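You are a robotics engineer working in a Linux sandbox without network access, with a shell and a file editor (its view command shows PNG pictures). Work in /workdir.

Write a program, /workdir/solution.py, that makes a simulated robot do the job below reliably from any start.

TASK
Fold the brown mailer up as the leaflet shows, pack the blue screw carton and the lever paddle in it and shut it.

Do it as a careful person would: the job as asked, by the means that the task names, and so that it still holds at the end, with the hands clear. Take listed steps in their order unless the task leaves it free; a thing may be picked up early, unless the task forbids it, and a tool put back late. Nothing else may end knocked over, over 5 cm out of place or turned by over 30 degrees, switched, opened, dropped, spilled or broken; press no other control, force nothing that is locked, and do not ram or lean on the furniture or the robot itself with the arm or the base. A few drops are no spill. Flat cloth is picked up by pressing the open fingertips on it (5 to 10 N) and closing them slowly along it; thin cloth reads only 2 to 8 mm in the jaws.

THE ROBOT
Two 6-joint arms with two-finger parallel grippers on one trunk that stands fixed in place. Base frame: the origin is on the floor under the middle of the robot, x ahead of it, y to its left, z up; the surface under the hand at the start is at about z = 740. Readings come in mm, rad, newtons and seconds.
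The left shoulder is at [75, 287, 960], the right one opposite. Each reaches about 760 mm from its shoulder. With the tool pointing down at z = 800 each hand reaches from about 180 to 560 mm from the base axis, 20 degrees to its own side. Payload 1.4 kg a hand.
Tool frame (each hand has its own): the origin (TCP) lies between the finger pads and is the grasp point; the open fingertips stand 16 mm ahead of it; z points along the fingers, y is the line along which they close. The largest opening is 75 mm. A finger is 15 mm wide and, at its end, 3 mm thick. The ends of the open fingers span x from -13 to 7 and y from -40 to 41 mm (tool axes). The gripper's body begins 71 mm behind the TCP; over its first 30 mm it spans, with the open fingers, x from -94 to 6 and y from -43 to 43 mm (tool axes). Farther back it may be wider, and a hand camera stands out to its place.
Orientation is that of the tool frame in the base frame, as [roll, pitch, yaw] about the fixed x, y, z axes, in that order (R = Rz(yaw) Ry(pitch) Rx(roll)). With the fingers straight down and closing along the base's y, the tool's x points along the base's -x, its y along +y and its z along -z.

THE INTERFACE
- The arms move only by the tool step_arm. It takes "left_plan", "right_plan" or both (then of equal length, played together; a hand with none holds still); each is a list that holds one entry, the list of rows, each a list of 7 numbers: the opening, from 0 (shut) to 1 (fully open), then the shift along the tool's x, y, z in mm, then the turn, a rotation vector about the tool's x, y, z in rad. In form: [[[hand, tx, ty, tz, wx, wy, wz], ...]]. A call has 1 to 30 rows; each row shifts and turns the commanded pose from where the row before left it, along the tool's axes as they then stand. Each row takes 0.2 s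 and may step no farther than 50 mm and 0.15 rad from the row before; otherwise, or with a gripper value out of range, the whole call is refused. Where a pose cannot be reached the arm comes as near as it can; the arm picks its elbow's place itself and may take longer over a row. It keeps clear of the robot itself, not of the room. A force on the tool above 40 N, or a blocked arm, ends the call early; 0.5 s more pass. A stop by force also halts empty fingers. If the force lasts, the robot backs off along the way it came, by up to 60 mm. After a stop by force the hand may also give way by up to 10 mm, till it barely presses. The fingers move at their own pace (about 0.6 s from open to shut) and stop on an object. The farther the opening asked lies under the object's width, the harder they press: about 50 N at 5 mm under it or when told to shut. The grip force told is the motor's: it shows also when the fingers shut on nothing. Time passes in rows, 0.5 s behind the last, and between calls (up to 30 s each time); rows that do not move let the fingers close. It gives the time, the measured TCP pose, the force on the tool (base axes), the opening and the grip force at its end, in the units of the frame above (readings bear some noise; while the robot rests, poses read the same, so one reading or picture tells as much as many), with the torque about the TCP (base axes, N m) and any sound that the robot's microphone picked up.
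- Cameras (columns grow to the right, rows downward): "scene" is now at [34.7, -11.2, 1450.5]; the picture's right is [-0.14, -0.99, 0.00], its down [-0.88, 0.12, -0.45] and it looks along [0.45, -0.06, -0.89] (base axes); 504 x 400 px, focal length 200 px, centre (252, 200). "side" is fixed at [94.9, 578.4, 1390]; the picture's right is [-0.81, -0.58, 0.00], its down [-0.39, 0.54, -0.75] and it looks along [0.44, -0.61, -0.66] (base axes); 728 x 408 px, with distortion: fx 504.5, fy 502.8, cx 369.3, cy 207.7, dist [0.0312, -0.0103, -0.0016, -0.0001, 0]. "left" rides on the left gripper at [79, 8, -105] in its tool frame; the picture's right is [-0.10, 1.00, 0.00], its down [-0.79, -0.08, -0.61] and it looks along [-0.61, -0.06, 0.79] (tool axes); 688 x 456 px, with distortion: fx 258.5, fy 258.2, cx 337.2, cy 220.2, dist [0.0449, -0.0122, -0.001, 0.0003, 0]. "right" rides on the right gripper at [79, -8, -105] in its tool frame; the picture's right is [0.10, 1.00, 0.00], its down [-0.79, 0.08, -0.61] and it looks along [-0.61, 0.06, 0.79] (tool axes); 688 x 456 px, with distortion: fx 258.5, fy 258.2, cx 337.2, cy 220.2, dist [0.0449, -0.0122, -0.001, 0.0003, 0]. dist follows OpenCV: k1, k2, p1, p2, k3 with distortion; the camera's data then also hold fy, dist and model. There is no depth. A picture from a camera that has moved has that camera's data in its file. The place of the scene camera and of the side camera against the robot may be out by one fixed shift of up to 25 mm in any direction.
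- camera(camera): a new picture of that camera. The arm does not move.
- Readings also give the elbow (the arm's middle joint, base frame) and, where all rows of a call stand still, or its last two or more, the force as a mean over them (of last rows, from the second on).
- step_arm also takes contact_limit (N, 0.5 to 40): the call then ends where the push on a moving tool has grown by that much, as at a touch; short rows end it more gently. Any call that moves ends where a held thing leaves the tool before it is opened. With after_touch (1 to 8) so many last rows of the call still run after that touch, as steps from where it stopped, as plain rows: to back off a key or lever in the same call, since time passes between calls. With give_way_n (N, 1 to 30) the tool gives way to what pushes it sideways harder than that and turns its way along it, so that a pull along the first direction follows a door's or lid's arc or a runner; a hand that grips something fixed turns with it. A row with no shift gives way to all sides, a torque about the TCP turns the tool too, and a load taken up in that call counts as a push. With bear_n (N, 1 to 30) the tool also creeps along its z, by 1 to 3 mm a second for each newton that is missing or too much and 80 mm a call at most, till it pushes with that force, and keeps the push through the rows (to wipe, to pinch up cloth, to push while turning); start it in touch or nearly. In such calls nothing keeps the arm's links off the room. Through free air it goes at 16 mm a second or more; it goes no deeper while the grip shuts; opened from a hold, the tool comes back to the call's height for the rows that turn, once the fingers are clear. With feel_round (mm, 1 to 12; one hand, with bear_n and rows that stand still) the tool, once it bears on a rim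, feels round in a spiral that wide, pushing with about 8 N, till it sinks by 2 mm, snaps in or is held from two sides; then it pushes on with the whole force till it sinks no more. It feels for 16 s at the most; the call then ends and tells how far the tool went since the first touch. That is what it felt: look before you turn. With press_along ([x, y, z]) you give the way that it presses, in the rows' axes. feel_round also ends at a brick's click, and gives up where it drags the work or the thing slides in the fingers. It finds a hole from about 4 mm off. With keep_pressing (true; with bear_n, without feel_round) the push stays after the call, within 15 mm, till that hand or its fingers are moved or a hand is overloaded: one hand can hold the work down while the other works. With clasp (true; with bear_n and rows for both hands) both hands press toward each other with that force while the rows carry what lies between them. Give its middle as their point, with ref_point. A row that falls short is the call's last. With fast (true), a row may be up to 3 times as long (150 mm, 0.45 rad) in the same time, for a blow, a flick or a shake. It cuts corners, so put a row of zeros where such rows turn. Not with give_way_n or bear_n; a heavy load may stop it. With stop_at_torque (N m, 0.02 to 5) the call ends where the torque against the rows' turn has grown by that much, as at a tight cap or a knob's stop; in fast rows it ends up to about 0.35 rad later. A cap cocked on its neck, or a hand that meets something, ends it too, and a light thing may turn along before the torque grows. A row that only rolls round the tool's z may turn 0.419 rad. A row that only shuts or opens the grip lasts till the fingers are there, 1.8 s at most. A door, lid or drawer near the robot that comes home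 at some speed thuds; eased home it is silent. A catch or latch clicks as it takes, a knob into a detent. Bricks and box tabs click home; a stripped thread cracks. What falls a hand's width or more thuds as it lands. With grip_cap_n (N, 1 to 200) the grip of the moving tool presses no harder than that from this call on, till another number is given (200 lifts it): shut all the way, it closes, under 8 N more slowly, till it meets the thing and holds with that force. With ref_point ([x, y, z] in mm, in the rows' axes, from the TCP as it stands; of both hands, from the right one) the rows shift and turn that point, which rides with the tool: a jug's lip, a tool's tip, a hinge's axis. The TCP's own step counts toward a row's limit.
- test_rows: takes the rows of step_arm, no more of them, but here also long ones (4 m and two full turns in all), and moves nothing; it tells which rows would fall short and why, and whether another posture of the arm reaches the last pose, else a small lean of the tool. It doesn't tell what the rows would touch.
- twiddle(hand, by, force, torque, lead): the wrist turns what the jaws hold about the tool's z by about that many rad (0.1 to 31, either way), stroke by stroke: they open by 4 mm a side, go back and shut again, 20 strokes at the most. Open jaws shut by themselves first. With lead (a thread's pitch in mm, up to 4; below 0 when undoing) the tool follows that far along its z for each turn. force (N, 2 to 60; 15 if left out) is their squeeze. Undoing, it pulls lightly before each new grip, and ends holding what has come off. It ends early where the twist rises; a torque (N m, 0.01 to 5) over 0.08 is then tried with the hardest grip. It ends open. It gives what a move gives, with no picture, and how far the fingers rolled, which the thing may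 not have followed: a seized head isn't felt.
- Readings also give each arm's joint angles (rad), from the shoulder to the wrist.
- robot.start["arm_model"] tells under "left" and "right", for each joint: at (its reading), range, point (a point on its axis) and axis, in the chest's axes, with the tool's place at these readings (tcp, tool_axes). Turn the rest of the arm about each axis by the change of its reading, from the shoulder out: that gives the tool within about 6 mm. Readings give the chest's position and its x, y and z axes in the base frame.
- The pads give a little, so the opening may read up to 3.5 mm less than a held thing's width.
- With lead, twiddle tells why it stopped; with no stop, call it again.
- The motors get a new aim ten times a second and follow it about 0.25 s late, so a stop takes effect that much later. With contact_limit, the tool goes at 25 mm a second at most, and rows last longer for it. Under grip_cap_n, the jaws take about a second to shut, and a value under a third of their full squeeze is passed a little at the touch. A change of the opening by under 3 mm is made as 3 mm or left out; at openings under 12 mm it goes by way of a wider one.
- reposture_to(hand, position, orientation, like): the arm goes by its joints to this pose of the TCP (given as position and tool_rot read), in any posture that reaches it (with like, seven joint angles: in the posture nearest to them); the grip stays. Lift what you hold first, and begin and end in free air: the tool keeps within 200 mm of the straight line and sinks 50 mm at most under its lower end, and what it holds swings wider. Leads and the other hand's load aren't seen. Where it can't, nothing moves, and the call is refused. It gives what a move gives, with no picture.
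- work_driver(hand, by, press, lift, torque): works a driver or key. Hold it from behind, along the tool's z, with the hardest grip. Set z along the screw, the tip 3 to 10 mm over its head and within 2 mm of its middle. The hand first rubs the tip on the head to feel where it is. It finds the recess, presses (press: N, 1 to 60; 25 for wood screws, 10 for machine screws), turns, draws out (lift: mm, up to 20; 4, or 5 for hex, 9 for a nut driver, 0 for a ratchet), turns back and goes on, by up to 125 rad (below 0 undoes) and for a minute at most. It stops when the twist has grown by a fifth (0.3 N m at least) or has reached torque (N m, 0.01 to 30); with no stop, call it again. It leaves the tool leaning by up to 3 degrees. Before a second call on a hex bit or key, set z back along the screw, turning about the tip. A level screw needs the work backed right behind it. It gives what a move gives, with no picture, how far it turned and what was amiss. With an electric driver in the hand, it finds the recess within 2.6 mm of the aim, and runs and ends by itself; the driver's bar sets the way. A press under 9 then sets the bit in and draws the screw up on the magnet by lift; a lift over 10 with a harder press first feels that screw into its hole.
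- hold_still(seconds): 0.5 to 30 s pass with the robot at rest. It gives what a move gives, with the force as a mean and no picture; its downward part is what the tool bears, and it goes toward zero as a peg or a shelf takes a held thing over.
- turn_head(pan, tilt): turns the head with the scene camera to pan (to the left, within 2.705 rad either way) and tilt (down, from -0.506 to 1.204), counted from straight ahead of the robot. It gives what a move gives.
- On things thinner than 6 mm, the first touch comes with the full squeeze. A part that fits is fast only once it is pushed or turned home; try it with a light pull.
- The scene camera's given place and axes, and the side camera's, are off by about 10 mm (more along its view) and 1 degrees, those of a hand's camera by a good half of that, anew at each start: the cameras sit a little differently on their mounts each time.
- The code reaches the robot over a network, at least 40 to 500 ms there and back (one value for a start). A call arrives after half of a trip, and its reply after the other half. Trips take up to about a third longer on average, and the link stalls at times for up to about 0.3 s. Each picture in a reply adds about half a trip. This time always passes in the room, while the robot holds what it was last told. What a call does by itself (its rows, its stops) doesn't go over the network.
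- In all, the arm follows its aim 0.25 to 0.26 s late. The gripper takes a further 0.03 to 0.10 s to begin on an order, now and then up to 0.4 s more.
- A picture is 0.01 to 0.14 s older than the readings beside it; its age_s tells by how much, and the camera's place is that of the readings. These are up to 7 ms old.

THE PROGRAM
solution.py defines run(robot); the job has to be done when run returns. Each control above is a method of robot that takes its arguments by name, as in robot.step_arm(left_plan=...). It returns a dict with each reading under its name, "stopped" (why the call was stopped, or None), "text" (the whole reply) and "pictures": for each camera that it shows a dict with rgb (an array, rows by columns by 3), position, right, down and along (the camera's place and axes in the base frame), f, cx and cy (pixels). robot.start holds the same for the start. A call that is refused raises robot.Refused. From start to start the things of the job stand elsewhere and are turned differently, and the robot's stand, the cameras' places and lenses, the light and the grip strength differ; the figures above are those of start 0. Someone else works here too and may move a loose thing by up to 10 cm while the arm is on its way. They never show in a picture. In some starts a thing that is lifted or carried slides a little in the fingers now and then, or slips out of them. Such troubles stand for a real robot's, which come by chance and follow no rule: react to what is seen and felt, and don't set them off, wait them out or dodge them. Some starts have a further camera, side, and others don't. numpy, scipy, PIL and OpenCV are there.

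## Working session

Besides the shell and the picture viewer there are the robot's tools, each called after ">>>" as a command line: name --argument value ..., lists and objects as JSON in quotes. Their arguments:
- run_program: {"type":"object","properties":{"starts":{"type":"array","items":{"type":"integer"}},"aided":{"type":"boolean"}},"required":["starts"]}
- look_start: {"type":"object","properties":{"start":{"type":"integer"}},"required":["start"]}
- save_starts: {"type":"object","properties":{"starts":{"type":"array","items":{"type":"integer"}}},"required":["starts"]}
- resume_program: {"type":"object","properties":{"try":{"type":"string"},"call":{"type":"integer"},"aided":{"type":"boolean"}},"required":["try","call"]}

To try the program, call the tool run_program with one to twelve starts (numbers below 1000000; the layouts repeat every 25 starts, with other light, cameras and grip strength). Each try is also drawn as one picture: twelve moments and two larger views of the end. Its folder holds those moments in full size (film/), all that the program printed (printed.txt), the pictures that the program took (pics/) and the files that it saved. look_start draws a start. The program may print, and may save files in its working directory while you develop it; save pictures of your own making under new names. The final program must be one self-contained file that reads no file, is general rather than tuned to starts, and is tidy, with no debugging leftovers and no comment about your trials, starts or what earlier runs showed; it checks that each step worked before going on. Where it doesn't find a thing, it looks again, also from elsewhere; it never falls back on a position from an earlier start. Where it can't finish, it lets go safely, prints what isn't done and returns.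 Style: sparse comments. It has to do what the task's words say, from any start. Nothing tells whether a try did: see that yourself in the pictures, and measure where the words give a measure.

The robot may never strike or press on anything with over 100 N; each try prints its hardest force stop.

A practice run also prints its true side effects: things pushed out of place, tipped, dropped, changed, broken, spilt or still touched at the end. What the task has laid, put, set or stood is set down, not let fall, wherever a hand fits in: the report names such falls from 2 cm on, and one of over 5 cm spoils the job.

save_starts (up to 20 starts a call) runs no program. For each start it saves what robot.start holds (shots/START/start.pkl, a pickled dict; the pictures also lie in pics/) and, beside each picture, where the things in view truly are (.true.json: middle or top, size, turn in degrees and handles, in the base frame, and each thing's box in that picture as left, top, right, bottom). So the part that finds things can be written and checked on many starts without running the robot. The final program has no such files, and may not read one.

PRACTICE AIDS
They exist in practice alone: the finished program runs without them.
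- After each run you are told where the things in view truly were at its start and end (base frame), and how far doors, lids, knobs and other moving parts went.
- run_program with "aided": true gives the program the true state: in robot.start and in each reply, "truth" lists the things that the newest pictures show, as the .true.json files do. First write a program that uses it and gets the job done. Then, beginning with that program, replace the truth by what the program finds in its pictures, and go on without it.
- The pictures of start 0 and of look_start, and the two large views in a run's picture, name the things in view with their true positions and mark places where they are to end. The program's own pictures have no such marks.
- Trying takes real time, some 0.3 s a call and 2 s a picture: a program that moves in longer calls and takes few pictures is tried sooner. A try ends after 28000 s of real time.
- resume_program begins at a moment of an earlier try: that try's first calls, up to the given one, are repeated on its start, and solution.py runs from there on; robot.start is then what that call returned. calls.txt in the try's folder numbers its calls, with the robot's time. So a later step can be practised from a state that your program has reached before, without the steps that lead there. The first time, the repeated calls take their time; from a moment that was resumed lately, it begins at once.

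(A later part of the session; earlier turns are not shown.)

```bash
cd /workdir; sed -n 345,700p dev/p5_job.py; cat dev/harness.py
```

```text
    def close_left(self):
        arm, holder = self.left, self.right
        self.clamp_side(holder)
        self.let_go(arm)
        self.observe()
        self.lift_side(arm)
        self.angles["inner", -1] = 15
        self.observe({("inner", -1): 10})
        latched = self.roll_side(arm)
        self.let_go(arm, 0.55, 90)
        self.let_go(holder, 0.55, 90)
        self.settle_side(-1)
        self.park()
        self.observe({"lid": 10, "tuck": 10})
        return latched

    def settle_side(self, s):
        fixed = {"back": 90, "front": 89, ("back ear", s): 90, ("front ear", s): 90, ("outer", s): 89.6, ("rim", s): 82, ("inner", s): 97}
        self.angles.update(fixed)
        self.slack -= set(fixed)


# How far the back (1) and front (-1) walls tend to lean outward, in degrees.
SAG = {1: 14, -1: 5}

# For each stroke: how many stations to go back by, then stations of the fingertip's height, angle and radius
# with the azimuth, lean and heading of the fingers.
EAR_PATHS = {
    1: [(0, [(15, -66, 64, 95, 44, -10), (15, -46, 36, 95, 44, -10), (17, -12, 28, 95, 46, -12), (22, 32, 25, 88, 50, -18), (27, 76, 26, 78, 53, -24)]),
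        (4, [(28, 6, 56, 88, 50, 88), (28, 22, 33, 88, 50, 88), (28, 60, 26, 85, 50, 85), (26, 90, 26, 75, 50, 80), (22, 118, 26, 60, 50, 75),
             (18, 140, 27, 50, 48, 75), (15, 158, 29, 42, 46, 68)])],
    -1: [(4, [(14, -75, 48, 48, 36, 60), (14, -45, 35, 48, 36, 60), (16, -12, 29, 50, 40, 60), (18, 32, 26, 60, 45, 60), (18, 76, 26, 75, 44, 60),
              (15, 118, 28, 92, 36, 60), (12, 156, 30, 120, 27, 60)])],
}

# The inner fingertip's way round a side wall's crease: u, z, lean, jaw width, pitch, along, push along u and z.
ROLL = [(160, 8, -52, 0, 20, 10, 0, 0), (108, 3, -52, 0, 20, 10, -0.8, 0), (97, 21, -52, 0, 22, 10, -0.5, 0.5),
        (75, 44, -46, 0, 30, 15, -0.7, 0.9), (42, 73, -38, 0, 40, 22, -1.3, 0.7), (42, 73, -38, 50, 40, 22, -1.3, 0.7),
        (2, 86, -32, 50, 46, 28, -2, 0), (-21, 85, -26, 50, 48, 30, -2, -1.2), (-36, 75, -22, 50, 48, 30, -1, -2.5),
        (-36, 62, -18, 48, 48, 30, 0, -3), (-40, 45, -10, 54, 48, 30, 0, -3), (-42, 30, -3, 62, 48, 32, 0, -2),
        (-42, 21, 0, 66, 49, 33, 0, -4)]
RAIL = np.array([4, 0, -87])
PREBEND = [(12, 0, 0, 66), (20, 4, 0, 66), (23, 11, 0, 66), (23, 11, 0, 66), (23, 11, 4, 50), (23, 11, 4, 36), (23, 11, 4, 26)]
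CLOSE = [(8, 0, 2, 26), (8, 0, 2, 0, 20)]
PRESSES = [(20, 6, 6, 0, 2), (26, 9, 6, 0, 2), (26, 12, 6, 0, 2)]


# ---------------------------------------------------------------- the two items

class Packer(Sides):
    def grasp_pose(self, arm, item, place, choices):
        """How this hand takes the item across its width, or None; a choice is a skew, a pitch and a roll."""
        for skew, pitch, roll in choices:
            for flip in sorted((0, 180), key=lambda a: abs(wrap(yaw_of(place) + a - arm.bearing(place[:3, 3])))):
                toward = np.sign(wrap(arm.bearing(place[:3, 3]) - yaw_of(place) - flip))
                T = place @ pose([item.hold, 0, 5 + 0.3 * roll], facing(flip + toward * skew, pitch, toward * roll))
                if arm.reaches(T) and arm.reaches(raised(T, 25)):
                    return T

    def pick(self, item, place, choices):
        """Looks again from just above the item and takes it; gives the hand and its pose in the item's frame."""
        arm = self.arm_at(np.sign(place[1, 3]))
        for _ in range(4):
            T = self.grasp_pose(arm, item, place, choices)
            if T is None:
                raise Failed(f"the {item.name} is out of reach")
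            self.travel({arm: arm.above(T, 80)}, grips={arm: [1]}, grip_cap_n=200)
            before, (x, y) = place, place[:2, 3]
            place = search_item(self.look(arm), item, (x - 110, x + 110), (y - 110, y + 110))
            if place is None:
                raise Failed(f"the {item.name} is no longer where it was")
            if gap(before, place)[0] < 14:
                break
        T = self.grasp_pose(arm, item, place, choices)
        if T is None:
            raise Failed(f"the {item.name} is out of reach")
        self.move({arm: raised(T, 24)}, step=18, exact=2.5)
        self.move({arm: T}, step=8, free=False)
        self.jaws({arm: 0}, grip_cap_n=item.squeeze)
        if DRY[0]: arm.opening = item.width
        dbg('picked', arm, place)
        if not 12 < arm.opening < item.width + 12:
            raise Failed(f"the jaws missed the {item.name}")
        return arm, inv(place) @ arm.tip()

    def put(self, arm, item, T, over):
        """Carries the held item low through the poses in over, sets it down at T and lets go."""
        self.move({arm: raised(arm.goal, 18)}, step=9, free=False, carrying=True)
        self.travel({arm: over}, carrying=True)
        self.move({arm: raised(T, 25)}, step=18, free=False, exact=3, carrying=True)
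        self.follow({arm: [raised(T, h) for h in (17, 10, 5, 2, 0)]}, rest=2)
        dbg('set', arm, None)
        self.let_go(arm, min(1, (arm.opening + 14) / 75), 95)

    def swept(self):
        """Points of the table that the mailer or the hands will pass over while it is folded."""
        turned, square = self.turned(self.lid_side()), self.square()
        body = EDGE_POINTS[EDGE_POINTS[:, 1] < 130]
        shares = np.linspace(0, 1, 10)
        return np.concatenate([apply(between(self.box, turned, t), EDGE_POINTS[::3]) for t in shares]
                              + [apply(between(turned, square, t), body[::3]) for t in shares]
                              + [square[:3, 3] + np.mgrid[-70:81:15, -300:301:15, 0:1].reshape(3, -1).T])

    def clear_away(self, item):
        """Moves an item that lies in the way, or is awkward to reach, to the side."""
        place, swept = self.find_item(item), self.swept()
        side = np.sign(place[1, 3])

        def handy(P, room):
            return np.linalg.norm(swept - P[:3, 3], axis=1).min() > room and self.grasp_pose(self.arm_at(side), item, P, PLAIN) is not None

        if handy(place, 55):
            return True
        spots = [flat(x, side * y, 0) for x in np.arange(max(330, self.edge + 70), self.edge + 400, 20) for y in range(300, 500, 20)]
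        spot = next(P for P in sorted(spots, key=lambda P: np.hypot(P[0, 3] - 400, abs(P[1, 3]) - 460)) if handy(P, 75))
        arm, grip = self.pick(item, place, PLAIN + SLANTED)
        goals = [spot @ pose(R=about(UP, a)) @ grip for a in range(0, 360, 15)]
        goal = min(filter(arm.reaches, goals), key=lambda G: abs(yaw_of(G @ inv(pose(R=facing())))))
        self.put(arm, item, goal, [raised(goal, 28)])
        return handy(self.find_item(item), 50)

    def pack(self, item):
        least = self.empty.setdefault(item.name, self.filled()) + 450
        if self.filled() < least:
            place = self.find_item(item)
            if gap(place, self.box)[0] < 70:
                return True
            arm, grip = self.pick(item, place, PLAIN)
            goal = min((self.box @ pose([item.slot, 4, CARD], about(UP, a)) @ grip for a in (90, -90)), key=lambda G: gap(G, self.at(0, 0, 0))[1])
            beside = pose(apply(self.box, [-arm.side * 200, -10, 28]), goal[:3, :3])
            self.put(arm, item, goal, [beside, raised(beside, 62), raised(goal, 85)])
            self.park(arm)
            self.observe()
        return self.filled() > least

    def filled(self):
        """How much of the mailer's floor is covered by something other than card (mm²)."""
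        x, y = self.box[:2, 3]
        view = TopView(self.scene(), TABLE + 18, (x - 100, x + 100), (y - 100, y + 100), 2)
        inside = np.all(np.abs(apply(inv(self.box), view.points)[..., :2]) < (76, 48), -1)
        area = 4 * (inside & (view.tone < -0.25)).sum()
        note('filled', area)
        return area


PLAIN = [(0, 20, roll) for roll in (0, 6, 12)]
SLANTED = [(0, 32, 0), (0, 32, 12), (0, 8, 12), (15, 32, 12), (0, 42, 12), (15, 42, 15), (30, 42, 15), (0, 0, 0), (0, -15, 0), (0, -15, 12)]


# ---------------------------------------------------------------- the lid

class Job(Packer):
    def wing_fork(self, arm, along, pitch):
        s = -arm.side
        return Fork(arm, self.hinge(("wing", s), s * along), s, pitch)

    def take_lid(self, arm):
        """Pinches the lid and its flat wing from the side, which stands the lid upright."""
        self.angles["lid"] = 0
        fork = self.wing_fork(arm, -28, -20)
        self.travel({arm: arm.near(fork(76, 16, -90, 75, along=10))}, grips={arm: [1]}, grip_cap_n=200)
        self.move({arm: fork(-14, 16, -90, 75)}, step=18, exact=2.5)
        dbg('astride', arm, fork.frame)
        widths = (66, 57, 48, 39, 30, 21, 12)
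        self.follow({arm: [fork(-14, min(16, w / 2), -90, w) for w in widths]}, grips={arm: [w / 75 for w in widths]}, rest=0)
        self.jaws({arm: 0}, grip_cap_n=30)
        dbg('lid pinched', arm, fork.frame)
        arm.grasp = inv(self.lid()) @ arm.tip()

    def lid(self, angle=None):
        return self.box @ folded(self.angles if angle is None else {"back": 90, "lid": angle})["lid"]

    def swing_lid(self, arms, angle, weight=8):
        """Turns the lid to this angle by the hands that hold it."""
        steps = np.linspace(self.angles["lid"], angle, 3 + int(abs(angle - self.angles["lid"]) / 6))[1:]
        self.follow({arm: [self.lid(a) @ arm.grasp for a in steps] for arm in arms}, push={arm: down(weight) for arm in arms}, rest=2)
        self.angles = {**self.angles, "lid": angle}
        dbg('swung', arms[0], None)

    def fold_flap(self, arm, crease, start, end, stiffness):
        """One finger pushes a flap of the lid round its crease, while the other passes behind the lid."""
        def station(angle, radius, width=56, push=1.0):
            c, s = np.cos(np.radians(angle)), np.sin(np.radians(angle))
            force = push * np.clip(20 + angle, 0, 29 + 0.4 * angle) * stiffness / radius
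            return radius * c, radius * s, np.interp(angle, (0, 100), (-78, -90)), width, crease.pitch, 0, -s * force, c * force

        angle, radius, push = start - 26, 47, 1.0
        first = station(angle, radius, push=0)
        outside = crease(first[0] + 34, *first[1:4])
        self.travel({arm: [arm.near(outside @ pose([0, 0, -30])), outside]}, grips={arm: [56 / 75]}, grip_cap_n=200)
        self.move({arm: crease(*first[:4])}, step=18, exact=2.5)
        for _ in range(8):
            goal = min(angle + 34, end)
            self.trace(arm, crease, [station(angle, radius, push=push), station(goal, np.interp(goal, (0, 120), (46, 36)), push=push)], step=9)
            u, _, z = apply(inv(crease.frame), arm.tip()[:3, 3]) + [0, 0, 28]
            before, angle, radius = angle, np.degrees(np.arctan2(z, u)), np.hypot(u, z)
            dbg(f'arc {angle:.0f} {radius:.0f} {push:.1f}', arm, crease.frame)
            push += 0.4 * (angle < before + 16)
            if angle > end - 12:
                return station(angle, radius)
        raise Failed("a flap of the lid does not fold")

    def fold_tuck(self, arm):
        crease = Fork(arm, self.hinge("tuck", -25), 1, 20)
        self.fold_flap(arm, crease, 22, 118, 2.5)
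        self.leave_flap(arm, crease, 56)

    def fold_wing(self, arm):
        """Folds this hand's wing well in and keeps it between the jaws, against the lid."""
        crease = self.wing_fork(arm, -18, -17)
        last = self.fold_flap(arm, crease, 0, 118, 1.7)
        self.trace(arm, crease, [last, (-21, 28, -90, 31, -17, 0, -1.5, -1), (-24, 16, -90, 18, -17, 0, -1, 0), (-24, 7, -90, 9, -17, 0, 0, 0)], step=8)
        self.jaws({arm: 0}, grip_cap_n=22)
        dbg('wing in', arm, crease.frame)
        arm.grasp = inv(self.lid()) @ arm.goal

    def ridge(self, arm, elevation):
        return Fork(arm, self.lid(90 - elevation) @ CREASES["tuck"][0] @ pose([0, -30, 0]), 1, 15)

    def shut_lid(self, arm, holder):
        """Leads the tuck flap in behind the front wall and presses the lid home."""
        crease = self.ridge(arm, 47)
        T = crease(*RIDGE[0][:6])
        self.travel({arm: [arm.near(arm.goal @ pose([0, 0, -30])), arm.eased(self.slant([150, 0, 200], 70, 45, 90)), arm.near(T @ pose([0, 0, -35]))]},
                    grips={arm: [RIDGE[0][3] / 75]}, grip_cap_n=200)
        self.move({arm: T}, step=15, exact=2)
        dbg('astride', arm, crease.frame)
        self.trace(arm, crease, RIDGE[:3], step=8)
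        dbg('ridge', arm, crease.frame)
        self.trace(arm, crease, RIDGE[2:], step=8, rest=2)
        dbg('ridge', arm, crease.frame)
        T = arm.goal
        self.follow({arm: [arm.tip()]}, push={arm: 2.5 * T[:3, 2]})
        self.leave_flap(holder, self.wing_fork(holder, -18, -17), 23)
        self.travel({holder: [holder.near(holder.goal @ pose([0, 0, -30])), self.parked(holder)]})
        dbg('holder gone', arm, None)
        self.box = pose((arm.tip()[:3, 3] - T[:3, 3]) * [1, 1, 0]) @ self.box
        self.follow({arm: [self.ridge(arm, e)(*RIDGE[-1][:6]) for e in np.linspace(44, 18, 9)]}, push={arm: down(2.5)})
        dbg('entered', arm, None)
        T = arm.tip()
        finger = np.array([0, np.sign(T[:3, 1] @ self.box[:3, 1]), 0])
        spot, upright = apply(T, finger * arm.opening / 2), self.at(0, 0, 0, 90, 15, -6)

        def on_finger(rows):
            path, pushes = [], []
            for place, width, share, weight in rows:
                R = between(T, upright, share)[:3, :3]
                force = -weight * (UP + 0.3 * (place[2] > TABLE + 72) * self.box[:3, 1])
                path.append(pose(place - R @ finger * width / 2, R))
                pushes.append(np.r_[force, np.cross(R @ finger * width / 2, force)])
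            self.follow({arm: path}, push={arm: pushes}, grips={arm: [row[1] / 75 for row in rows]})
            dbg(f'on finger {np.round(apply(inv(self.box), apply(arm.tip(), finger * arm.opening / 2)))} {np.round(apply(inv(self.box), place))}', arm, None)

        on_finger([(spot, w, share, 3.5) for w, share in ((38, 0.12), (41, 0.27), (44, 0.42), (47, 0.56))])
        on_finger([(spot, w, share, 3.5) for w, share in ((52, 0.7), (58, 0.85), (64, 1), (70, 1))])
        home = spot - 4 * self.box[:3, 1] + (TABLE + 70 - spot[2]) * UP
        on_finger([(spot + (home - spot) * t, 70, 1, 5 + 3 * t) for t in (0.25, 0.5, 0.75, 1)])
        for force in (10, 18):
            T = raised(arm.tip(), -2)
            self.follow({arm: [T]}, push={arm: np.r_[-force * UP, np.cross(T[:3, :3] @ finger * 35, -force * UP)]}, rest=2)
            dbg('press', arm, None)
        self.release(arm, 70)

    def leave_flap(self, arm, fork, width=30):
        arm.press = 0
        T = arm.tip()
        self.follow({arm: [T] * 3}, grips={arm: [arm.grip, width / 75]}, grip_cap_n=200)
        self.follow({arm: [pose(T[:3, 3] + d * fork.frame[:3, 0], T[:3, :3]) for d in (6, 14, 24, 36, 50, 70)]})
        dbg('left', arm, fork.frame)

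    def fold_lid_flaps(self):
        left, right = self.arms
        self.take_lid(left)
        self.swing_lid([left], 25)
        left.press = 10
        self.observe()
        self.fold_tuck(right)
        self.move({right: right.eased(self.slant([170, 20, 200], 80, 45, 90))})
        self.swing_lid([left], -4)
        self.bear(left, 14)
        self.angles["tuck"] = 65
        self.observe()
        self.fold_wing(right)
        self.bear(right, 14)
        self.angles["wing", 1] = 172
        self.leave_flap(left, self.wing_fork(left, -28, -20))
        self.observe()
        self.fold_wing(left)
        self.leave_flap(right, self.wing_fork(right, -18, -17))
        self.angles.update({("wing", 1): 103, ("wing", -1): 172})
        self.observe()
        self.swing_lid([left], 43, 6)
        self.observe()
        return True

    def close(self):
        self.shut_lid(self.right, self.left)
        self.angles.update({"lid": 90, "tuck": 88, ("wing", -1): 103})
        self.slack = set()
        self.park()
        self.observe()
        return True

    def recover(self):
        for arm in sorted(self.arms, key=lambda arm: arm.press):
            self.let_go(arm, min(1, arm.opening / 75 + 0.4), 110)
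        self.park()
        self.observe(dict.fromkeys(self.slack, 15))

    def ensure(self, what, step, *arguments, tries=5):
        """Does a step again until it tells that it has worked."""
        for _ in range(tries):
            mark(self, what)
            try:
                if step(*arguments):
                    return
            except Failed as error:
                note('FAILED', what, error)
                self.recover()
        raise Failed(f"could not {what}")

    def steps(self):
        """The job in its order: what each step is called, what does it, and with what."""
        for _ in range(2):
            for item in (CARTON, PADDLE):
                yield f"move the {item.name} aside", self.clear_away, item
            yield "move the mailer within reach", self.draw_near
        yield "lift the front wall", self.stand_front
        yield "turn the mailer sideways", self.bring, self.turned(self.lid_side())
        yield "lift the tuck flap", self.lift_tuck
        yield "raise the back wall", self.raise_back
        yield "raise the front wall", self.raise_front
        yield "turn the mailer square", self.bring, self.square()
        for arm in self.arms:
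            yield f"fold the {arm.name} ears", self.fold_ears, arm
        yield "roll the right side", self.close_right
        yield "roll the left side", self.close_left
        for item in (CARTON, PADDLE):
            yield f"pack the {item.name}", self.pack, item
        yield "fold the wings and the tuck flap", self.fold_lid_flaps
        yield "shut the lid", self.close


# The same for the front fingertip round the tuck flap's crease, with the other fingertip ending on the lid.
RIDGE = [(32, 33, -136, 60, 15, 0, 0, 0), (16, 42, -136, 64, 15, 0, -1, 0.5), (1, 42, -134, 61, 15, 0, -3, 0),
         (-12, 38, -129, 50, 15, 0, -4.5, -0.5), (-22, 31, -123, 38, 15, 0, -4.5, 0.5)]
"""dev only: builds the program from its parts, adds checkpoints, logging and debug pictures"""
import os, sys, pickle, types, glob, time, traceback
import numpy as np
np.set_printoptions(precision=1,suppress=True,linewidth=220)
def load():
    m=types.ModuleType('prog'); sys.modules['prog']=m; m.note=note; m.dbg=dbg; m.mark=mark; m.DRY=DRY; m.report=report; m.shot=shot
    for f in sorted(glob.glob('/workdir/dev/p[0-9]_*.py')): exec(compile(open(f).read(),f,'exec'),m.__dict__)
    return m
LOG=[None]
def note(*a):
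    s=' '.join(str(round(float(x),1)) if isinstance(x,(float,np.floating)) else str(x) for x in a)
    if LOG[0] is None: print(s)
    else: LOG[0].write(s+'\n'); LOG[0].flush()
class Wrap:
    def __init__(s,robot,n=0): s.r=robot; s.n=n; s.start=robot.start; s.Refused=robot.Refused; s.truth=robot.start.get('truth'); s.last=__import__('collections').defaultdict(int,robot.start); s.T={}
    def __getattr__(s,k):
        f=getattr(s.r,k)
        def g(**kw):
            prev=s.last; t=time.time(); r=f(**kw); s.n+=1; a=s.T.setdefault(k,[0,0,0]); a[0]+=1; a[1]+=time.time()-t; a[2]+=r.get('time_s',s.last.get('time_s',0))-s.last.get('time_s',0); TIMES.update(s.T)
            if r.get('truth'): s.truth=r['truth']; KNOW.update({t['name']:t for t in r['truth']})
            if 'time_s' in r: s.last=r
            for key in r:
                if key not in KNOWN and key!='stops so far' and not key.startswith('stopped') and not key.startswith(('left_','right_')) and 'joints allow' not in key: note('  [',s.n,key,':',r[key],']')
            if r.get('stopped'): note('  [',s.n,'STOPPED',r['stopped'][:70],'forces before',prev['left_contact_force'],prev['right_contact_force'],'after',r['left_contact_force'],r['right_contact_force'],']')
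            return r
        return g
KNOWN={'stopped','text','time_s','chest position','chest axes','head pan, tilt','truth','pictures','taken'}
def short(n): return n.replace('brown mailer ','').replace('right ','R').replace('left ','L').replace(' wall','').replace('front ear','fe').replace('back ear','be').replace('lid wing','wing')
def state(job,tag='',cams=('scene',)):
    """takes pictures (so the truth is fresh) and logs the true angles"""
    if DRY[0]: return {}
    T={t['name']:t for t in job.robot.truth or []} if not cams else {}
    for c in cams:
        p=job.look({'left':job.left,'right':job.right}.get(c)); SHOTS.append((f'{job.robot.n} {tag}',p.rgb,c))
        for t in job.robot.truth or []: T[t['name']]=t
        KNOW.update({t['name']:t for t in job.robot.truth or []})
        pickle.dump(([p],dict(KNOW),job.box,dict(job.angles),None,getattr(job,'gauge',None),set(job.slack)),open(f'obs_{job.robot.n}.pkl','wb'))
    m=T.get('brown mailer',{})
    D=sys.modules['prog'].inv(job.box)@true_box(job) if m else np.eye(4)
    return f"#{job.robot.n} {tag} | box {D[0,3]:.0f} {D[1,3]:.0f} {sys.modules['prog'].yaw_of(D):.0f}"+(f" tilt {m.get('tilt')}" if m.get('tilt') else '')+' | '+line()
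SHOTS=[]; KNOW={}; TIMES={}
def sheet():
    import cv2
    if not SHOTS: return
    ims=[]
    for tag,rgb,c in SHOTS:
        rgb=np.asarray(rgb)
        if c=='scene': rgb=rgb[90:290,110:394]
        elif c!='side': rgb=rgb[60:340,130:544]
        im=cv2.resize(rgb,(560,380),interpolation=cv2.INTER_CUBIC); im=(255*(im/255.)**0.8).astype(np.uint8)
        cv2.putText(im,tag,(5,20),0,0.6,(255,255,0),2); ims.append(im)
    for k in range(0,len(ims),12):
        P=ims[k:k+12]; P+=[P[0]*0]*(-len(P)%3)
        cv2.imwrite(f'sheet{k//12}.jpg',np.vstack([np.hstack(P[i:i+3]) for i in range(0,len(P),3)])[:,:,::-1],[1,88])
def mark(job,name):
    if DRY[0]: return
    w=job.robot; job.robot=None
    for v in job.views: v[0].cache=v[0].small=None
    V=job.views; job.views=V if name in('cal',) else []
    pickle.dump((job,w.n),open(f'ck_{w.n}.pkl','wb')); job.robot=w; job.views=V
    note('==',name,'call',w.n,'t',w.last.get('time_s'))
def begin(robot,m,ck=None):
    LOG[0]=open('log.txt','w')
    if ck is None: job=m.Job(Wrap(robot))
    else: job,n=pickle.load(open(glob.glob(f'/workdir/runs/{ck[0]:03d}_*{ck[2] if ck[2:] else str()}/ck_{ck[1]}.pkl')[0],'rb')); job.robot=Wrap(robot,n)
    JOB[0]=job; return job
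JOB=[None]
def guard(f):
    def run(robot):
        t=time.time()
        try: f(robot)
        except Exception: note(traceback.format_exc()[-900:])
        finally: sheet(); JOB[0] and mark(JOB[0],'end'); note('real s',time.time()-t,{k:np.round(v) for k,v in TIMES.items()})
    return run
DRY=[False]; ROWS=[0]; TRACE=[]

def dbg(tag,arm=None,frame=None,cams=()):
    """logs true angles and the arm's tip (and tilt) in a frame"""
    j=JOB[0]; m=sys.modules['prog']
    if DRY[0]: return
    T=state(j,tag,cams)
    if arm is not None:
        F=m.inv(j.box if frame is None else frame); P=F@arm.tip(); G=F@arm.goal; r=lambda v:' '.join(f'{x:.0f}' for x in v)
        T+=f" | tip {r(P[:3,3])} off {r(P[:3,3]-G[:3,3])} F {r(F[:3,:3]@(np.linalg.solve(arm.jacobian(arm.q,m.TIP)[1].T,arm.lag()*m.STIFFNESS*1000))[:3])} o{arm.opening:.0f} g{j.robot.last[arm.name+'_grip_force']:.0f}"
    note(T)
def true(name,default=0):
    return next((t['now'] for n,t in KNOW.items() if short(n)==name),default)
KEY={'front':'front wall','back':'back wall','lid':'lid','tuck':'tuck flap'}
for s_,w_ in ((1,'right'),(-1,'left')):
    KEY.update({('front ear',s_):w_+' front ear',('back ear',s_):w_+' back ear',('wing',s_):w_+' lid wing',('outer',s_):w_+' outer wall',('rim',s_):w_+' wall top',('inner',s_):w_+' inner wall'})
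def true_box(job):
    m=sys.modules['prog']; b=KNOW['brown mailer']; return getattr(job,'gauge',np.eye(4))@m.flat(*b['centre'][:2],b['yaw'])
def gauge(job):
    m=sys.modules['prog']
    if 'brown mailer' in KNOW:
        job.gauge=np.eye(4); job.gauge=job.box@m.inv(true_box(job)); note('gauge',job.box[:2,3]-KNOW['brown mailer']['centre'][:2],m.yaw_of(job.gauge),'edge',job.edge)
def report(job,pictures,fit,loose):
    m=sys.modules['prog']; n=job.robot.n
    for p in pictures: p.cache=p.small=None
    pickle.dump((pictures,dict(KNOW),job.box,dict(job.angles),loose,getattr(job,'gauge',None),set(job.slack)),open(f'obs_{n}.pkl','wb'))
    SHOTS.append((f'{n} obs',pictures[0].rgb,'scene'))
    if 'brown mailer' not in KNOW: return note(f'#{n} obs',fit.box[:2,3],m.yaw_of(fit.box),'share',int(fit.share*100),{k:round(fit.angles[k]) for k in loose or ()})
    D=m.inv(true_box(job))@fit.box; M=m.inv(job.box)@fit.box
    note(f'#{n} obs err',D[:2,3],m.yaw_of(D),'moved',M[:2,3],m.yaw_of(M),'share',int(fit.share*100),' '.join(f"{short(KEY[k])}:{fit.angles[k]:.0f}/{true(short(KEY[k])):.0f}" for k in loose or ()),'|',line())
def line():
    return ' '.join(f"{short(n)}={t['now']:.0f}" for n,t in sorted(KNOW.items()) if 'now' in t and abs(t['now'])>1.5 and abs(t['now']-LASTLINE.get(n,0))>1.5 and not LASTLINE.update({n:t['now']}))
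LASTLINE={}
def shot(job,arm):
    if DRY[0]: return
    p=job.look(arm); SHOTS.append((f'{job.robot.n} shot',p.rgb,arm.name)); pickle.dump(([p],dict(KNOW),job.box,dict(job.angles),None,getattr(job,'gauge',None),set(job.slack)),open(f'obs_{job.robot.n}.pkl','wb'))
WANT={2:{'front':40},4:{'tuck flap':10},5:{'back':66},6:{'front':70},8:{'Lbe':60,'Lfe':60},9:{'Rbe':60,'Rfe':60},10:{'Rwall top':74},11:{'Lwall top':74},14:{'Lwing':95,'Rwing':95}}
SHOW={2:['front'],3:['front'],4:['tuck flap'],5:['back','lid'],6:['front','back'],7:['front','back'],8:['Lbe','Lfe','back','front'],9:['Rbe','Rfe','back','front'],10:['Rwall top','Rinner','Router'],11:['Lwall top','Linner','Louter','Rwall top'],14:['Lwing','Rwing','tuck flap','lid'],15:['lid','tuck flap','Lwing','Rwing']}
def go(j,first=-1,last=99,strict=True):
    """runs the job's steps first..last; stops where the truth shows a failure"""
    if first<0: j.find_blank(); j.calibrate(); gauge(j); mark(j,'cal')
    for k,step in enumerate(j.steps(),-4):
        k=k if k>1 else (k+4)/5
        if first<=k<=last:
            note('STEP',k); j.ensure(*step)
            note('END',f"{k}@{j.robot.last['time_s']:.0f}",*[f'{true(n):.0f}' for n in SHOW.get(k,())])
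            for n,v in WANT.get(k,{}).items():
                if strict and KNOW and true(n)<v: return note('ABORT',n,true(n))
```

```bash
cd /workdir; ls runs | tail -20; cat l.sh b.py; sed -n '/def latch/,/def clamp_side/p' dev_078/p5_job.py; grep -n "ROLL = " -A6 dev_078/p5_job.py
```

```text
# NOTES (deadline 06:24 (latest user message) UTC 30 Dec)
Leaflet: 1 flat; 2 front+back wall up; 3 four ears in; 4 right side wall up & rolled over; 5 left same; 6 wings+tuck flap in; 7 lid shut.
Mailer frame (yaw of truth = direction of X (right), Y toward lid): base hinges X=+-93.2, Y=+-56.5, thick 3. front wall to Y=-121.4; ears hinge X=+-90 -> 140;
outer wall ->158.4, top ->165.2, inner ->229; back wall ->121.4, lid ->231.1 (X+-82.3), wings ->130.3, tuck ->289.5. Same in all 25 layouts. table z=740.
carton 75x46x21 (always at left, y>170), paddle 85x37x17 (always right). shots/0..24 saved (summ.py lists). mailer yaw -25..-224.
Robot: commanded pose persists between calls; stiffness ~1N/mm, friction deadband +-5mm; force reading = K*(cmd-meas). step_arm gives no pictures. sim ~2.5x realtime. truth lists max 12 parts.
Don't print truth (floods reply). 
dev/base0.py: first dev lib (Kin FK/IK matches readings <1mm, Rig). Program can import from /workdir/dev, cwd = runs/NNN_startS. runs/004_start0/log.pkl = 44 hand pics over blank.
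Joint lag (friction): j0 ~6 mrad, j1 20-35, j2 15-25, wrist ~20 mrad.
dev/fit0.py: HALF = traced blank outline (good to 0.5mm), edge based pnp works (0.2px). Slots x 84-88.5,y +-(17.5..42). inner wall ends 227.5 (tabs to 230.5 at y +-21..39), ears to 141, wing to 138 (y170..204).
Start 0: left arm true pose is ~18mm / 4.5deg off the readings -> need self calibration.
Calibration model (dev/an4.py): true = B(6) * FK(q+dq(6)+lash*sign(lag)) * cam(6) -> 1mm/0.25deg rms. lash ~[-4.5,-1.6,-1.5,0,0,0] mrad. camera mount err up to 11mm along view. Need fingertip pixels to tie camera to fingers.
Each run_program start costs ~1.5k tokens of output. Machine may restart: keep work in files.
'X hand out of reach' in reply ends the call early for both hands -> cmd tracking lost (resync with reposture_to). Lag start1: j0 +-6, j1 +20/-28, j2 +12/-19, j3 +-20, j4 +-20, j5 +-13 mrad (noise 3-4).
kp probably [80,80,80,10,10,10] (very soft wrist: ~0.17 N/mm radial with tool down). No matplotlib.
Finger (tool frame): camera-side edge straight x=+7 from z=16 to -55; tip x -4..7; other edge 45deg to (-48,-27) then to (-92,-42). thickness 3 at tip, ~10 at 25mm back, ~26 at z=-45. roll axis at x=-44, wrist cylinder r~25 z -85..-200; camera cube 20mm at (79,8,-105) on a rod.
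067_start8
068_start8
069_start8
070_start8
071_start8
072_start8
073_start8
074_start8
075_start8
076_start8
077_start0
077_start4
078_start2
078_start7
079_start10
079_start3
080_start10
080_start3
081_start3
082_start3
#!/bin/bash
# l.sh PATTERN [width]: newest log from the first line that matches
sed -n "/$1/,\$p" $(ls -td /workdir/runs/* | head -1)/log.txt | grep -v -E "^(real|==|squeeze|search)" | sed 's/STOPPED stopped in/STOP/; s/wall top/rim/g; s/the held thing left the tool/HELD/; s/ | box [-0-9]* [-0-9]* [-0-9]* | / | /; s/ off [-0-9]* [-0-9]* [-0-9]*//' | cut -c1-${2:-140}
"""b.py [N] : brief logs of the last N runs;  b.py RUN_START STEP[-STEP] [width]: that step's log"""
import sys,glob,os,re,shutil
a=sys.argv[1:]
if a and '_' in a[0]:
    r,s=a[0].split('_'); L=open(f'/workdir/runs/{int(r):03d}_start{s}/log.txt').read().split('\n'); lo,hi=(a[1].split('-')*2)[:2]; k=-1
    for l in L:
        if l.startswith('STEP'): k=float(l.split()[1])
        if float(lo)<=k<=float(hi) and not re.match('STEP|search|lift |real',l): print(l.replace('STOPPED stopped in','STOP').replace('wall top','rim').replace('the held thing left the tool','HELD')[:int(a[2]) if a[2:] else 135])
else:
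  for d in sorted(glob.glob('/workdir/runs/*'),key=os.path.getmtime)[-int(a[0] if a else 2):]:
    out=[]; tries=0; f=0
    L=open(d+'/log.txt').read().split('\n')
    for i,l in enumerate(L):
        if l.startswith('STEP'): tries=f=0
        if l.startswith('==') and not l.startswith('== end'): tries+=1
        if 'STOPPED' in l and 'left the tool' not in l: f+=1
        if l.startswith('END'): (tries>1 or f or ' ' in l[4:] or l[4:6] in ('12','13')) and out.append('['+l[4:]+(f' x{tries}' if tries>1 else '')+(f' F{f}' if f else '')+']')
        if l.startswith(('FAILED','ABORT')): out.append('\n  '+l[:150]+'\n')
        if re.match(r'[\w.]*(Error|Failed|Refused|Overload)\b',l): out.append('\n  '+'\n  '.join(x.strip()[:150] for x in L[i-3:i+1])+'\n')
    print(d.split('/')[-1],' '.join(out))
  os.system('date')
    def latch(self, arm, crease):
        """Works the tabs into their slots: the rail behind the fingers drags the rim down, the jaws draw the tabs over."""
        outward, clicks = crease[:3, 0], self.clicks

        def drag(weight, inward, opening, cap, lean=0, tips=6):
            T = arm.tip()
            T = pose(T[:3, 3] - 2.5 * UP + 0.2 * (tips - inward) * outward, about(crease[:3, 1], -lean) @ T[:3, :3])
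            force = -weight * UP - inward * outward
            self.follow({arm: [T]}, push={arm: np.r_[force + tips * outward, np.cross(T[:3, :3] @ RAIL, force)]},
                        grips={arm: [opening / 75]}, grip_cap_n=cap, rest=2)
            dbg(f'drag {weight} {inward} {opening} {cap}', arm, crease)

        drag(12, 0, 15, 200, tips=0)
        drag(20, 2, 15, 200, tips=0)
        drag(22, 8, 15, 200, tips=0)
        for _ in range(4):
            drag(20, 6, 0, 28, tips=8)
            drag(20, 6, 0, 200, tips=8)
            for _ in range(3):
                if self.clicks == clicks:
                    drag(24, 14, 0, 2, lean=2)
            if self.clicks == clicks:
                drag(24, 10, 22, 200, tips=0)
            if self.clicks > clicks:
                return True

    def clamp_side(self, arm):
321:ROLL = [(160, 8, -52, 0, 20, 10, 0, 0), (108, 3, -52, 0, 20, 10, -0.8, 0), (97, 21, -52, 0, 22, 10, -0.5, 0.5),
322-        (75, 44, -46, 0, 30, 15, -0.7, 0.9), (42, 73, -38, 0, 40, 22, -1.3, 0.7), (42, 73, -38, 50, 40, 22, -1.3, 0.7),
323-        (2, 86, -32, 50, 46, 28, -2, 0), (-21, 85, -26, 50, 48, 30, -2, -1.2), (-36, 75, -22, 50, 48, 30, -1, -2.5),
324-        (-36, 62, -18, 48, 48, 30, 0, -3), (-33, 45, -10, 42, 48, 30, 0.5, -3), (-24, 30, -3, 30, 48, 32, 0.5, -2),
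325-        (-18, 24, 0, 22, 49, 33, 0, -2), (-11, 21, 0, 15, 49, 33, 0, -4)]
326-RAIL = np.array([4, 0, -87])
327-
```

```bash
cd /workdir; for r in runs/08[0-3]*; do echo "=== $r"; grep -E "drag|#[0-9]+ (over|in) |heard" $r/log.txt | cut -c1-190; done
```

```text
=== runs/080_start10
#338 over | box -1 -1 0 | Rbe=90 Rfe=90 Rinner=64 Router=90 Rwall top=23 | tip -20 29 70 off -7 -1 4 F -9 8 -8 o50 g0
#340 in | box -1 0 0 | front=86 Rinner=111 | tip -20 32 24 off -11 -1 3 F -8 8 -12 o67 g1
#341 drag 12 0 66 200 | box -1 0 0 |  | tip -19 31 22 off 0 -1 0 F -3 4 -20 o67 g0
#342 drag 20 4 66 200 | box -1 0 0 |  | tip -22 30 21 off -2 -1 2 F -11 8 -28 o67 g2
#343 drag 23 11 66 200 | box -1 0 0 | Rinner=69 Rwall top=65 | tip -29 29 19 off -5 -1 0 F -15 6 -28 o67 g5
#344 drag 23 11 66 200 | box -1 0 0 | Rinner=67 Rwall top=67 | tip -29 30 18 off 2 0 2 F -19 8 -31 o68 g7
#345 drag 23 11 50 200 | box -1 0 0 | Rinner=76 | tip -24 30 15 off 7 0 -1 F -14 6 -29 o50 g5
#346 drag 23 11 36 200 | box -1 0 0 | Rinner=86 Rwall top=69 | tip -17 30 14 off 8 1 1 F -15 7 -32 o37 g6
#347 drag 23 11 24 200 | box -2 0 0 | Rfe=91 Rwall top=79 | tip -11 32 14 off 7 2 2 F -16 7 -32 o25 g8
#348 drag 20 6 0 28 | box -2 0 0 | Rfe=93 Rinner=88 | tip -5 28 11 off 6 -3 -0 F -1 1 -30 o24 g24
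#349 drag 20 6 0 200 | box -2 0 0 | Rinner=99 Rwall top=72 | tip -4 28 11 off 1 -0 3 F -4 4 -33 o18 g45
#350 drag 24 14 0 2 | box -2 0 0 |  | tip -8 31 14 off -2 3 5 F -16 9 -30 o22 g7
#351 drag 24 14 0 2 | box -2 0 0 |  | tip -8 33 17 off 2 2 5 F -14 7 -29 o25 g6
#352 drag 24 14 0 2 | box -2 0 0 |  | tip -7 35 20 off 2 2 5 F -14 7 -29 o29 g6
#353 drag 24 10 22 200 | box -2 0 0 | Rinner=105 Rwall top=70 | tip -8 36 20 off 1 1 3 F -21 8 -32 o24 g24
#354 drag 20 6 0 28 | box -2 0 0 |  | tip -1 34 19 off 7 -2 2 F -3 3 -31 o24 g26
#355 drag 20 6 0 200 | box -2 0 0 | Rfe=90 Rinner=109 | tip 2 33 16 off 3 -1 -0 F -5 5 -29 o17 g50
  [ 356 heard : click, click ]
#356 drag 24 14 0 2 | box -2 0 0 | Rinner=98 Rwall top=83 | tip -3 37 22 off -4 4 8 F -14 7 -29 o21 g6
=== runs/080_start3
#310 over | box -1 1 0 | Rbe=90 Rfe=90 Rinner=68 Router=90 Rwall top=16 | tip -18 33 71 off -5 3 5 F -10 9 -6 o50 g0
#312 in | box -0 0 0 | Rinner=119 | tip -17 36 26 off -8 3 5 F -10 9 -11 o66 g1
#313 drag 12 0 66 200 | box -0 0 0 |  | tip -17 36 25 off 1 -0 2 F -5 7 -20 o66 g2
#314 drag 20 4 66 200 | box -1 1 0 |  | tip -19 35 25 off -1 -1 2 F -13 10 -29 o66 g2
#315 drag 23 11 66 200 | box -1 1 0 | Rinner=102 Rwall top=33 | tip -22 35 24 off -1 -1 1 F -19 9 -31 o67 g6
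#316 drag 23 11 66 200 | box -1 1 0 | Rinner=72 Rwall top=66 | tip -25 35 22 off -2 0 1 F -18 7 -30 o67 g5
#317 drag 23 11 50 200 | box -1 1 0 | Rinner=77 | tip -19 35 19 off 8 -0 -1 F -17 8 -30 o51 g5
#318 drag 23 11 36 200 | box -1 1 0 | Rinner=87 Rwall top=69 | tip -13 35 19 off 7 0 2 F -17 9 -32 o37 g6
#319 drag 23 11 24 200 | box -1 1 0 | Rwall top=81 | tip -9 36 18 off 6 1 2 F -17 9 -31 o25 g5
#320 drag 20 6 0 28 | box -1 1 0 |  | tip -2 35 17 off 6 -1 1 F -4 4 -30 o23 g26
#321 drag 20 6 0 200 | box -1 1 0 | Rbe=94 Rfe=94 Rinner=91 Rwall top=78 | tip -1 35 17 off 1 1 3 F -5 5 -32 o19 g47
#322 drag 24 14 0 2 | box -1 1 0 | Rbe=93 Rfe=92 | tip -6 38 20 off -3 2 5 F -11 8 -28 o24 g7
#323 drag 24 14 0 2 | box -1 1 0 |  | tip -6 40 22 off 2 2 4 F -13 7 -27 o28 g7
#324 drag 24 14 0 2 | box -1 1 0 |  | tip -6 42 25 off 1 2 5 F -11 5 -27 o32 g7
#325 drag 24 10 22 200 | box -1 1 0 | Rfe=94 Rinner=93 | tip -7 41 23 off 1 -1 1 F -23 8 -32 o30 g52
#326 drag 20 6 0 28 | box -1 1 0 | Rwall top=76 | tip 1 40 22 off 8 -1 2 F -6 4 -30 o30 g28
#327 drag 20 6 0 200 | box -1 1 0 | Rinner=95 | tip 2 40 22 off 0 -1 2 F -1 4 -30 o28 g45
#328 drag 24 14 0 2 | box -1 1 0 | Rbe=91 Rfe=91 | tip -5 44 28 off -5 4 9 F -14 6 -28 o33 g6
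#329 drag 24 14 0 2 | box -1 1 0 |  | tip -4 45 30 off 2 2 4 F -14 3 -26 o38 g8
#330 drag 24 14 0 2 | box -1 1 0 |  | tip -3 46 30 off 2 0 2 F -15 3 -26 o43 g8
=== runs/081_start3
=== runs/082_start3
#306 over | box -1 -0 -0 | Rbe=90 Rfe=90 Rinner=77 Router=90 Rwall top=14 | tip -21 27 66 off -8 -3 0 F -10 8 -5 o50 g1
#308 in | box -1 1 -0 | front=89 Rinner=116 Rwall top=12 | tip -21 32 25 off -12 -1 4 F -12 11 -13 o66 g2
#309 drag 12 0 0 66 200 | box -1 1 -0 |  | tip -22 30 24 off -1 -2 1 F -6 8 -22 o66 g1
#310 drag 20 4 0 66 200 | box -1 1 -0 |  | tip -24 29 23 off -1 -1 2 F -12 9 -29 o66 g2
#311 drag 23 11 0 66 200 | box -1 1 -0 | Rinner=101 Rwall top=30 | tip -29 28 22 off -2 -1 1 F -21 9 -31 o67 g5
#312 drag 23 11 0 66 200 | box -1 1 -0 | Rinner=63 Rwall top=66 | tip -35 29 22 off -4 1 2 F -20 9 -29 o67 g5
#313 drag 23 11 4 50 200 | box -3 1 -0 | Rinner=75 | tip -25 29 18 off 12 -0 -2 F -17 7 -31 o51 g6
#314 drag 23 11 4 36 200 | box -3 1 -0 | Rinner=86 Rwall top=69 | tip -17 31 18 off 9 2 3 F -18 8 -34 o37 g7
#315 drag 23 11 4 26 200 | box -3 1 -0 | Rinner=84 Rwall top=82 | tip -11 32 18 off 7 1 2 F -17 8 -33 o27 g9
#320 drag 8 0 2 26 200 | box -3 1 -0 |  | tip -9 36 24 off 2 4 9 F -5 5 -21 o26 g4
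#321 drag 8 0 2 0 20 | box -3 1 -0 |  | tip -8 37 24 off 1 1 3 F 0 2 -19 o25 g16
#322 drag 20 6 6 0 2 | box -3 1 -0 |  | tip -5 32 18 off 3 -5 -4 F -1 4 -27 o25 g6
#323 drag 26 9 6 0 2 | box -3 1 -0 |  | tip -7 33 18 off 2 -4 -4 F -8 8 -30 o25 g6
#324 drag 26 12 6 0 2 | box -3 1 -0 |  | tip -10 35 23 off -1 -3 1 F -10 5 -22 o25 g6
#325 drag 8 0 2 26 200 | box -3 1 -0 | Rinner=71 Rwall top=91 | tip -10 38 24 off -0 3 4 F 0 0 -16 o28 g12
#326 drag 8 0 2 0 20 | box -3 1 -0 |  | tip -10 38 24 off -0 0 3 F 1 3 -19 o27 g16
#327 drag 20 6 6 0 2 | box -3 1 -0 |  | tip -6 33 18 off 4 -4 -4 F -0 3 -27 o27 g6
#328 drag 26 9 6 0 2 | box -3 1 -0 |  | tip -11 35 23 off -1 -2 1 F -8 3 -21 o28 g6
#329 drag 26 12 6 0 2 | box -3 1 -0 |  | tip -10 34 19 off 1 -3 -3 F -10 10 -33 o28 g6
#330 drag 8 0 2 26 200 | box -3 1 -0 |  | tip -10 38 25 off -0 4 9 F -2 3 -22 o27 g12
#331 drag 8 0 2 0 20 | box -3 1 -0 |  | tip -10 39 26 off -0 1 3 F 0 3 -19 o26 g16
#332 drag 20 6 6 0 2 | box -3 1 -0 |  | tip -7 34 20 off 4 -4 -4 F -1 3 -28 o27 g5
#333 drag 26 9 6 0 2 | box -3 1 -0 |  | tip -10 35 20 off 1 -4 -4 F -9 6 -31 o27 g6
#334 drag 26 12 6 0 2 | box -3 1 -0 |  | tip -11 37 24 off 0 -2 1 F -8 6 -21 o27 g6
#335 drag 8 0 2 26 200 | box -3 1 -0 |  | tip -10 39 27 off 1 2 5 F 0 1 -19 o27 g5
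#336 drag 8 0 2 0 20 | box -3 1 -0 |  | tip -10 40 27 off -1 1 3 F 1 2 -19 o26 g20
#337 drag 20 6 6 0 2 | box -3 1 -0 |  | tip -8 36 21 off 2 -4 -3 F 2 1 -28 o26 g6
#338 drag 26 9 6 0 2 | box -3 1 -0 | Rinner=70 | tip -8 37 21 off 3 -3 -4 F -8 7 -31 o26 g6
#339 drag 26 12 6 0 2 | box -3 1 -0 |  | tip -13 37 25 off -1 -3 1 F -10 3 -22 o27 g6
```

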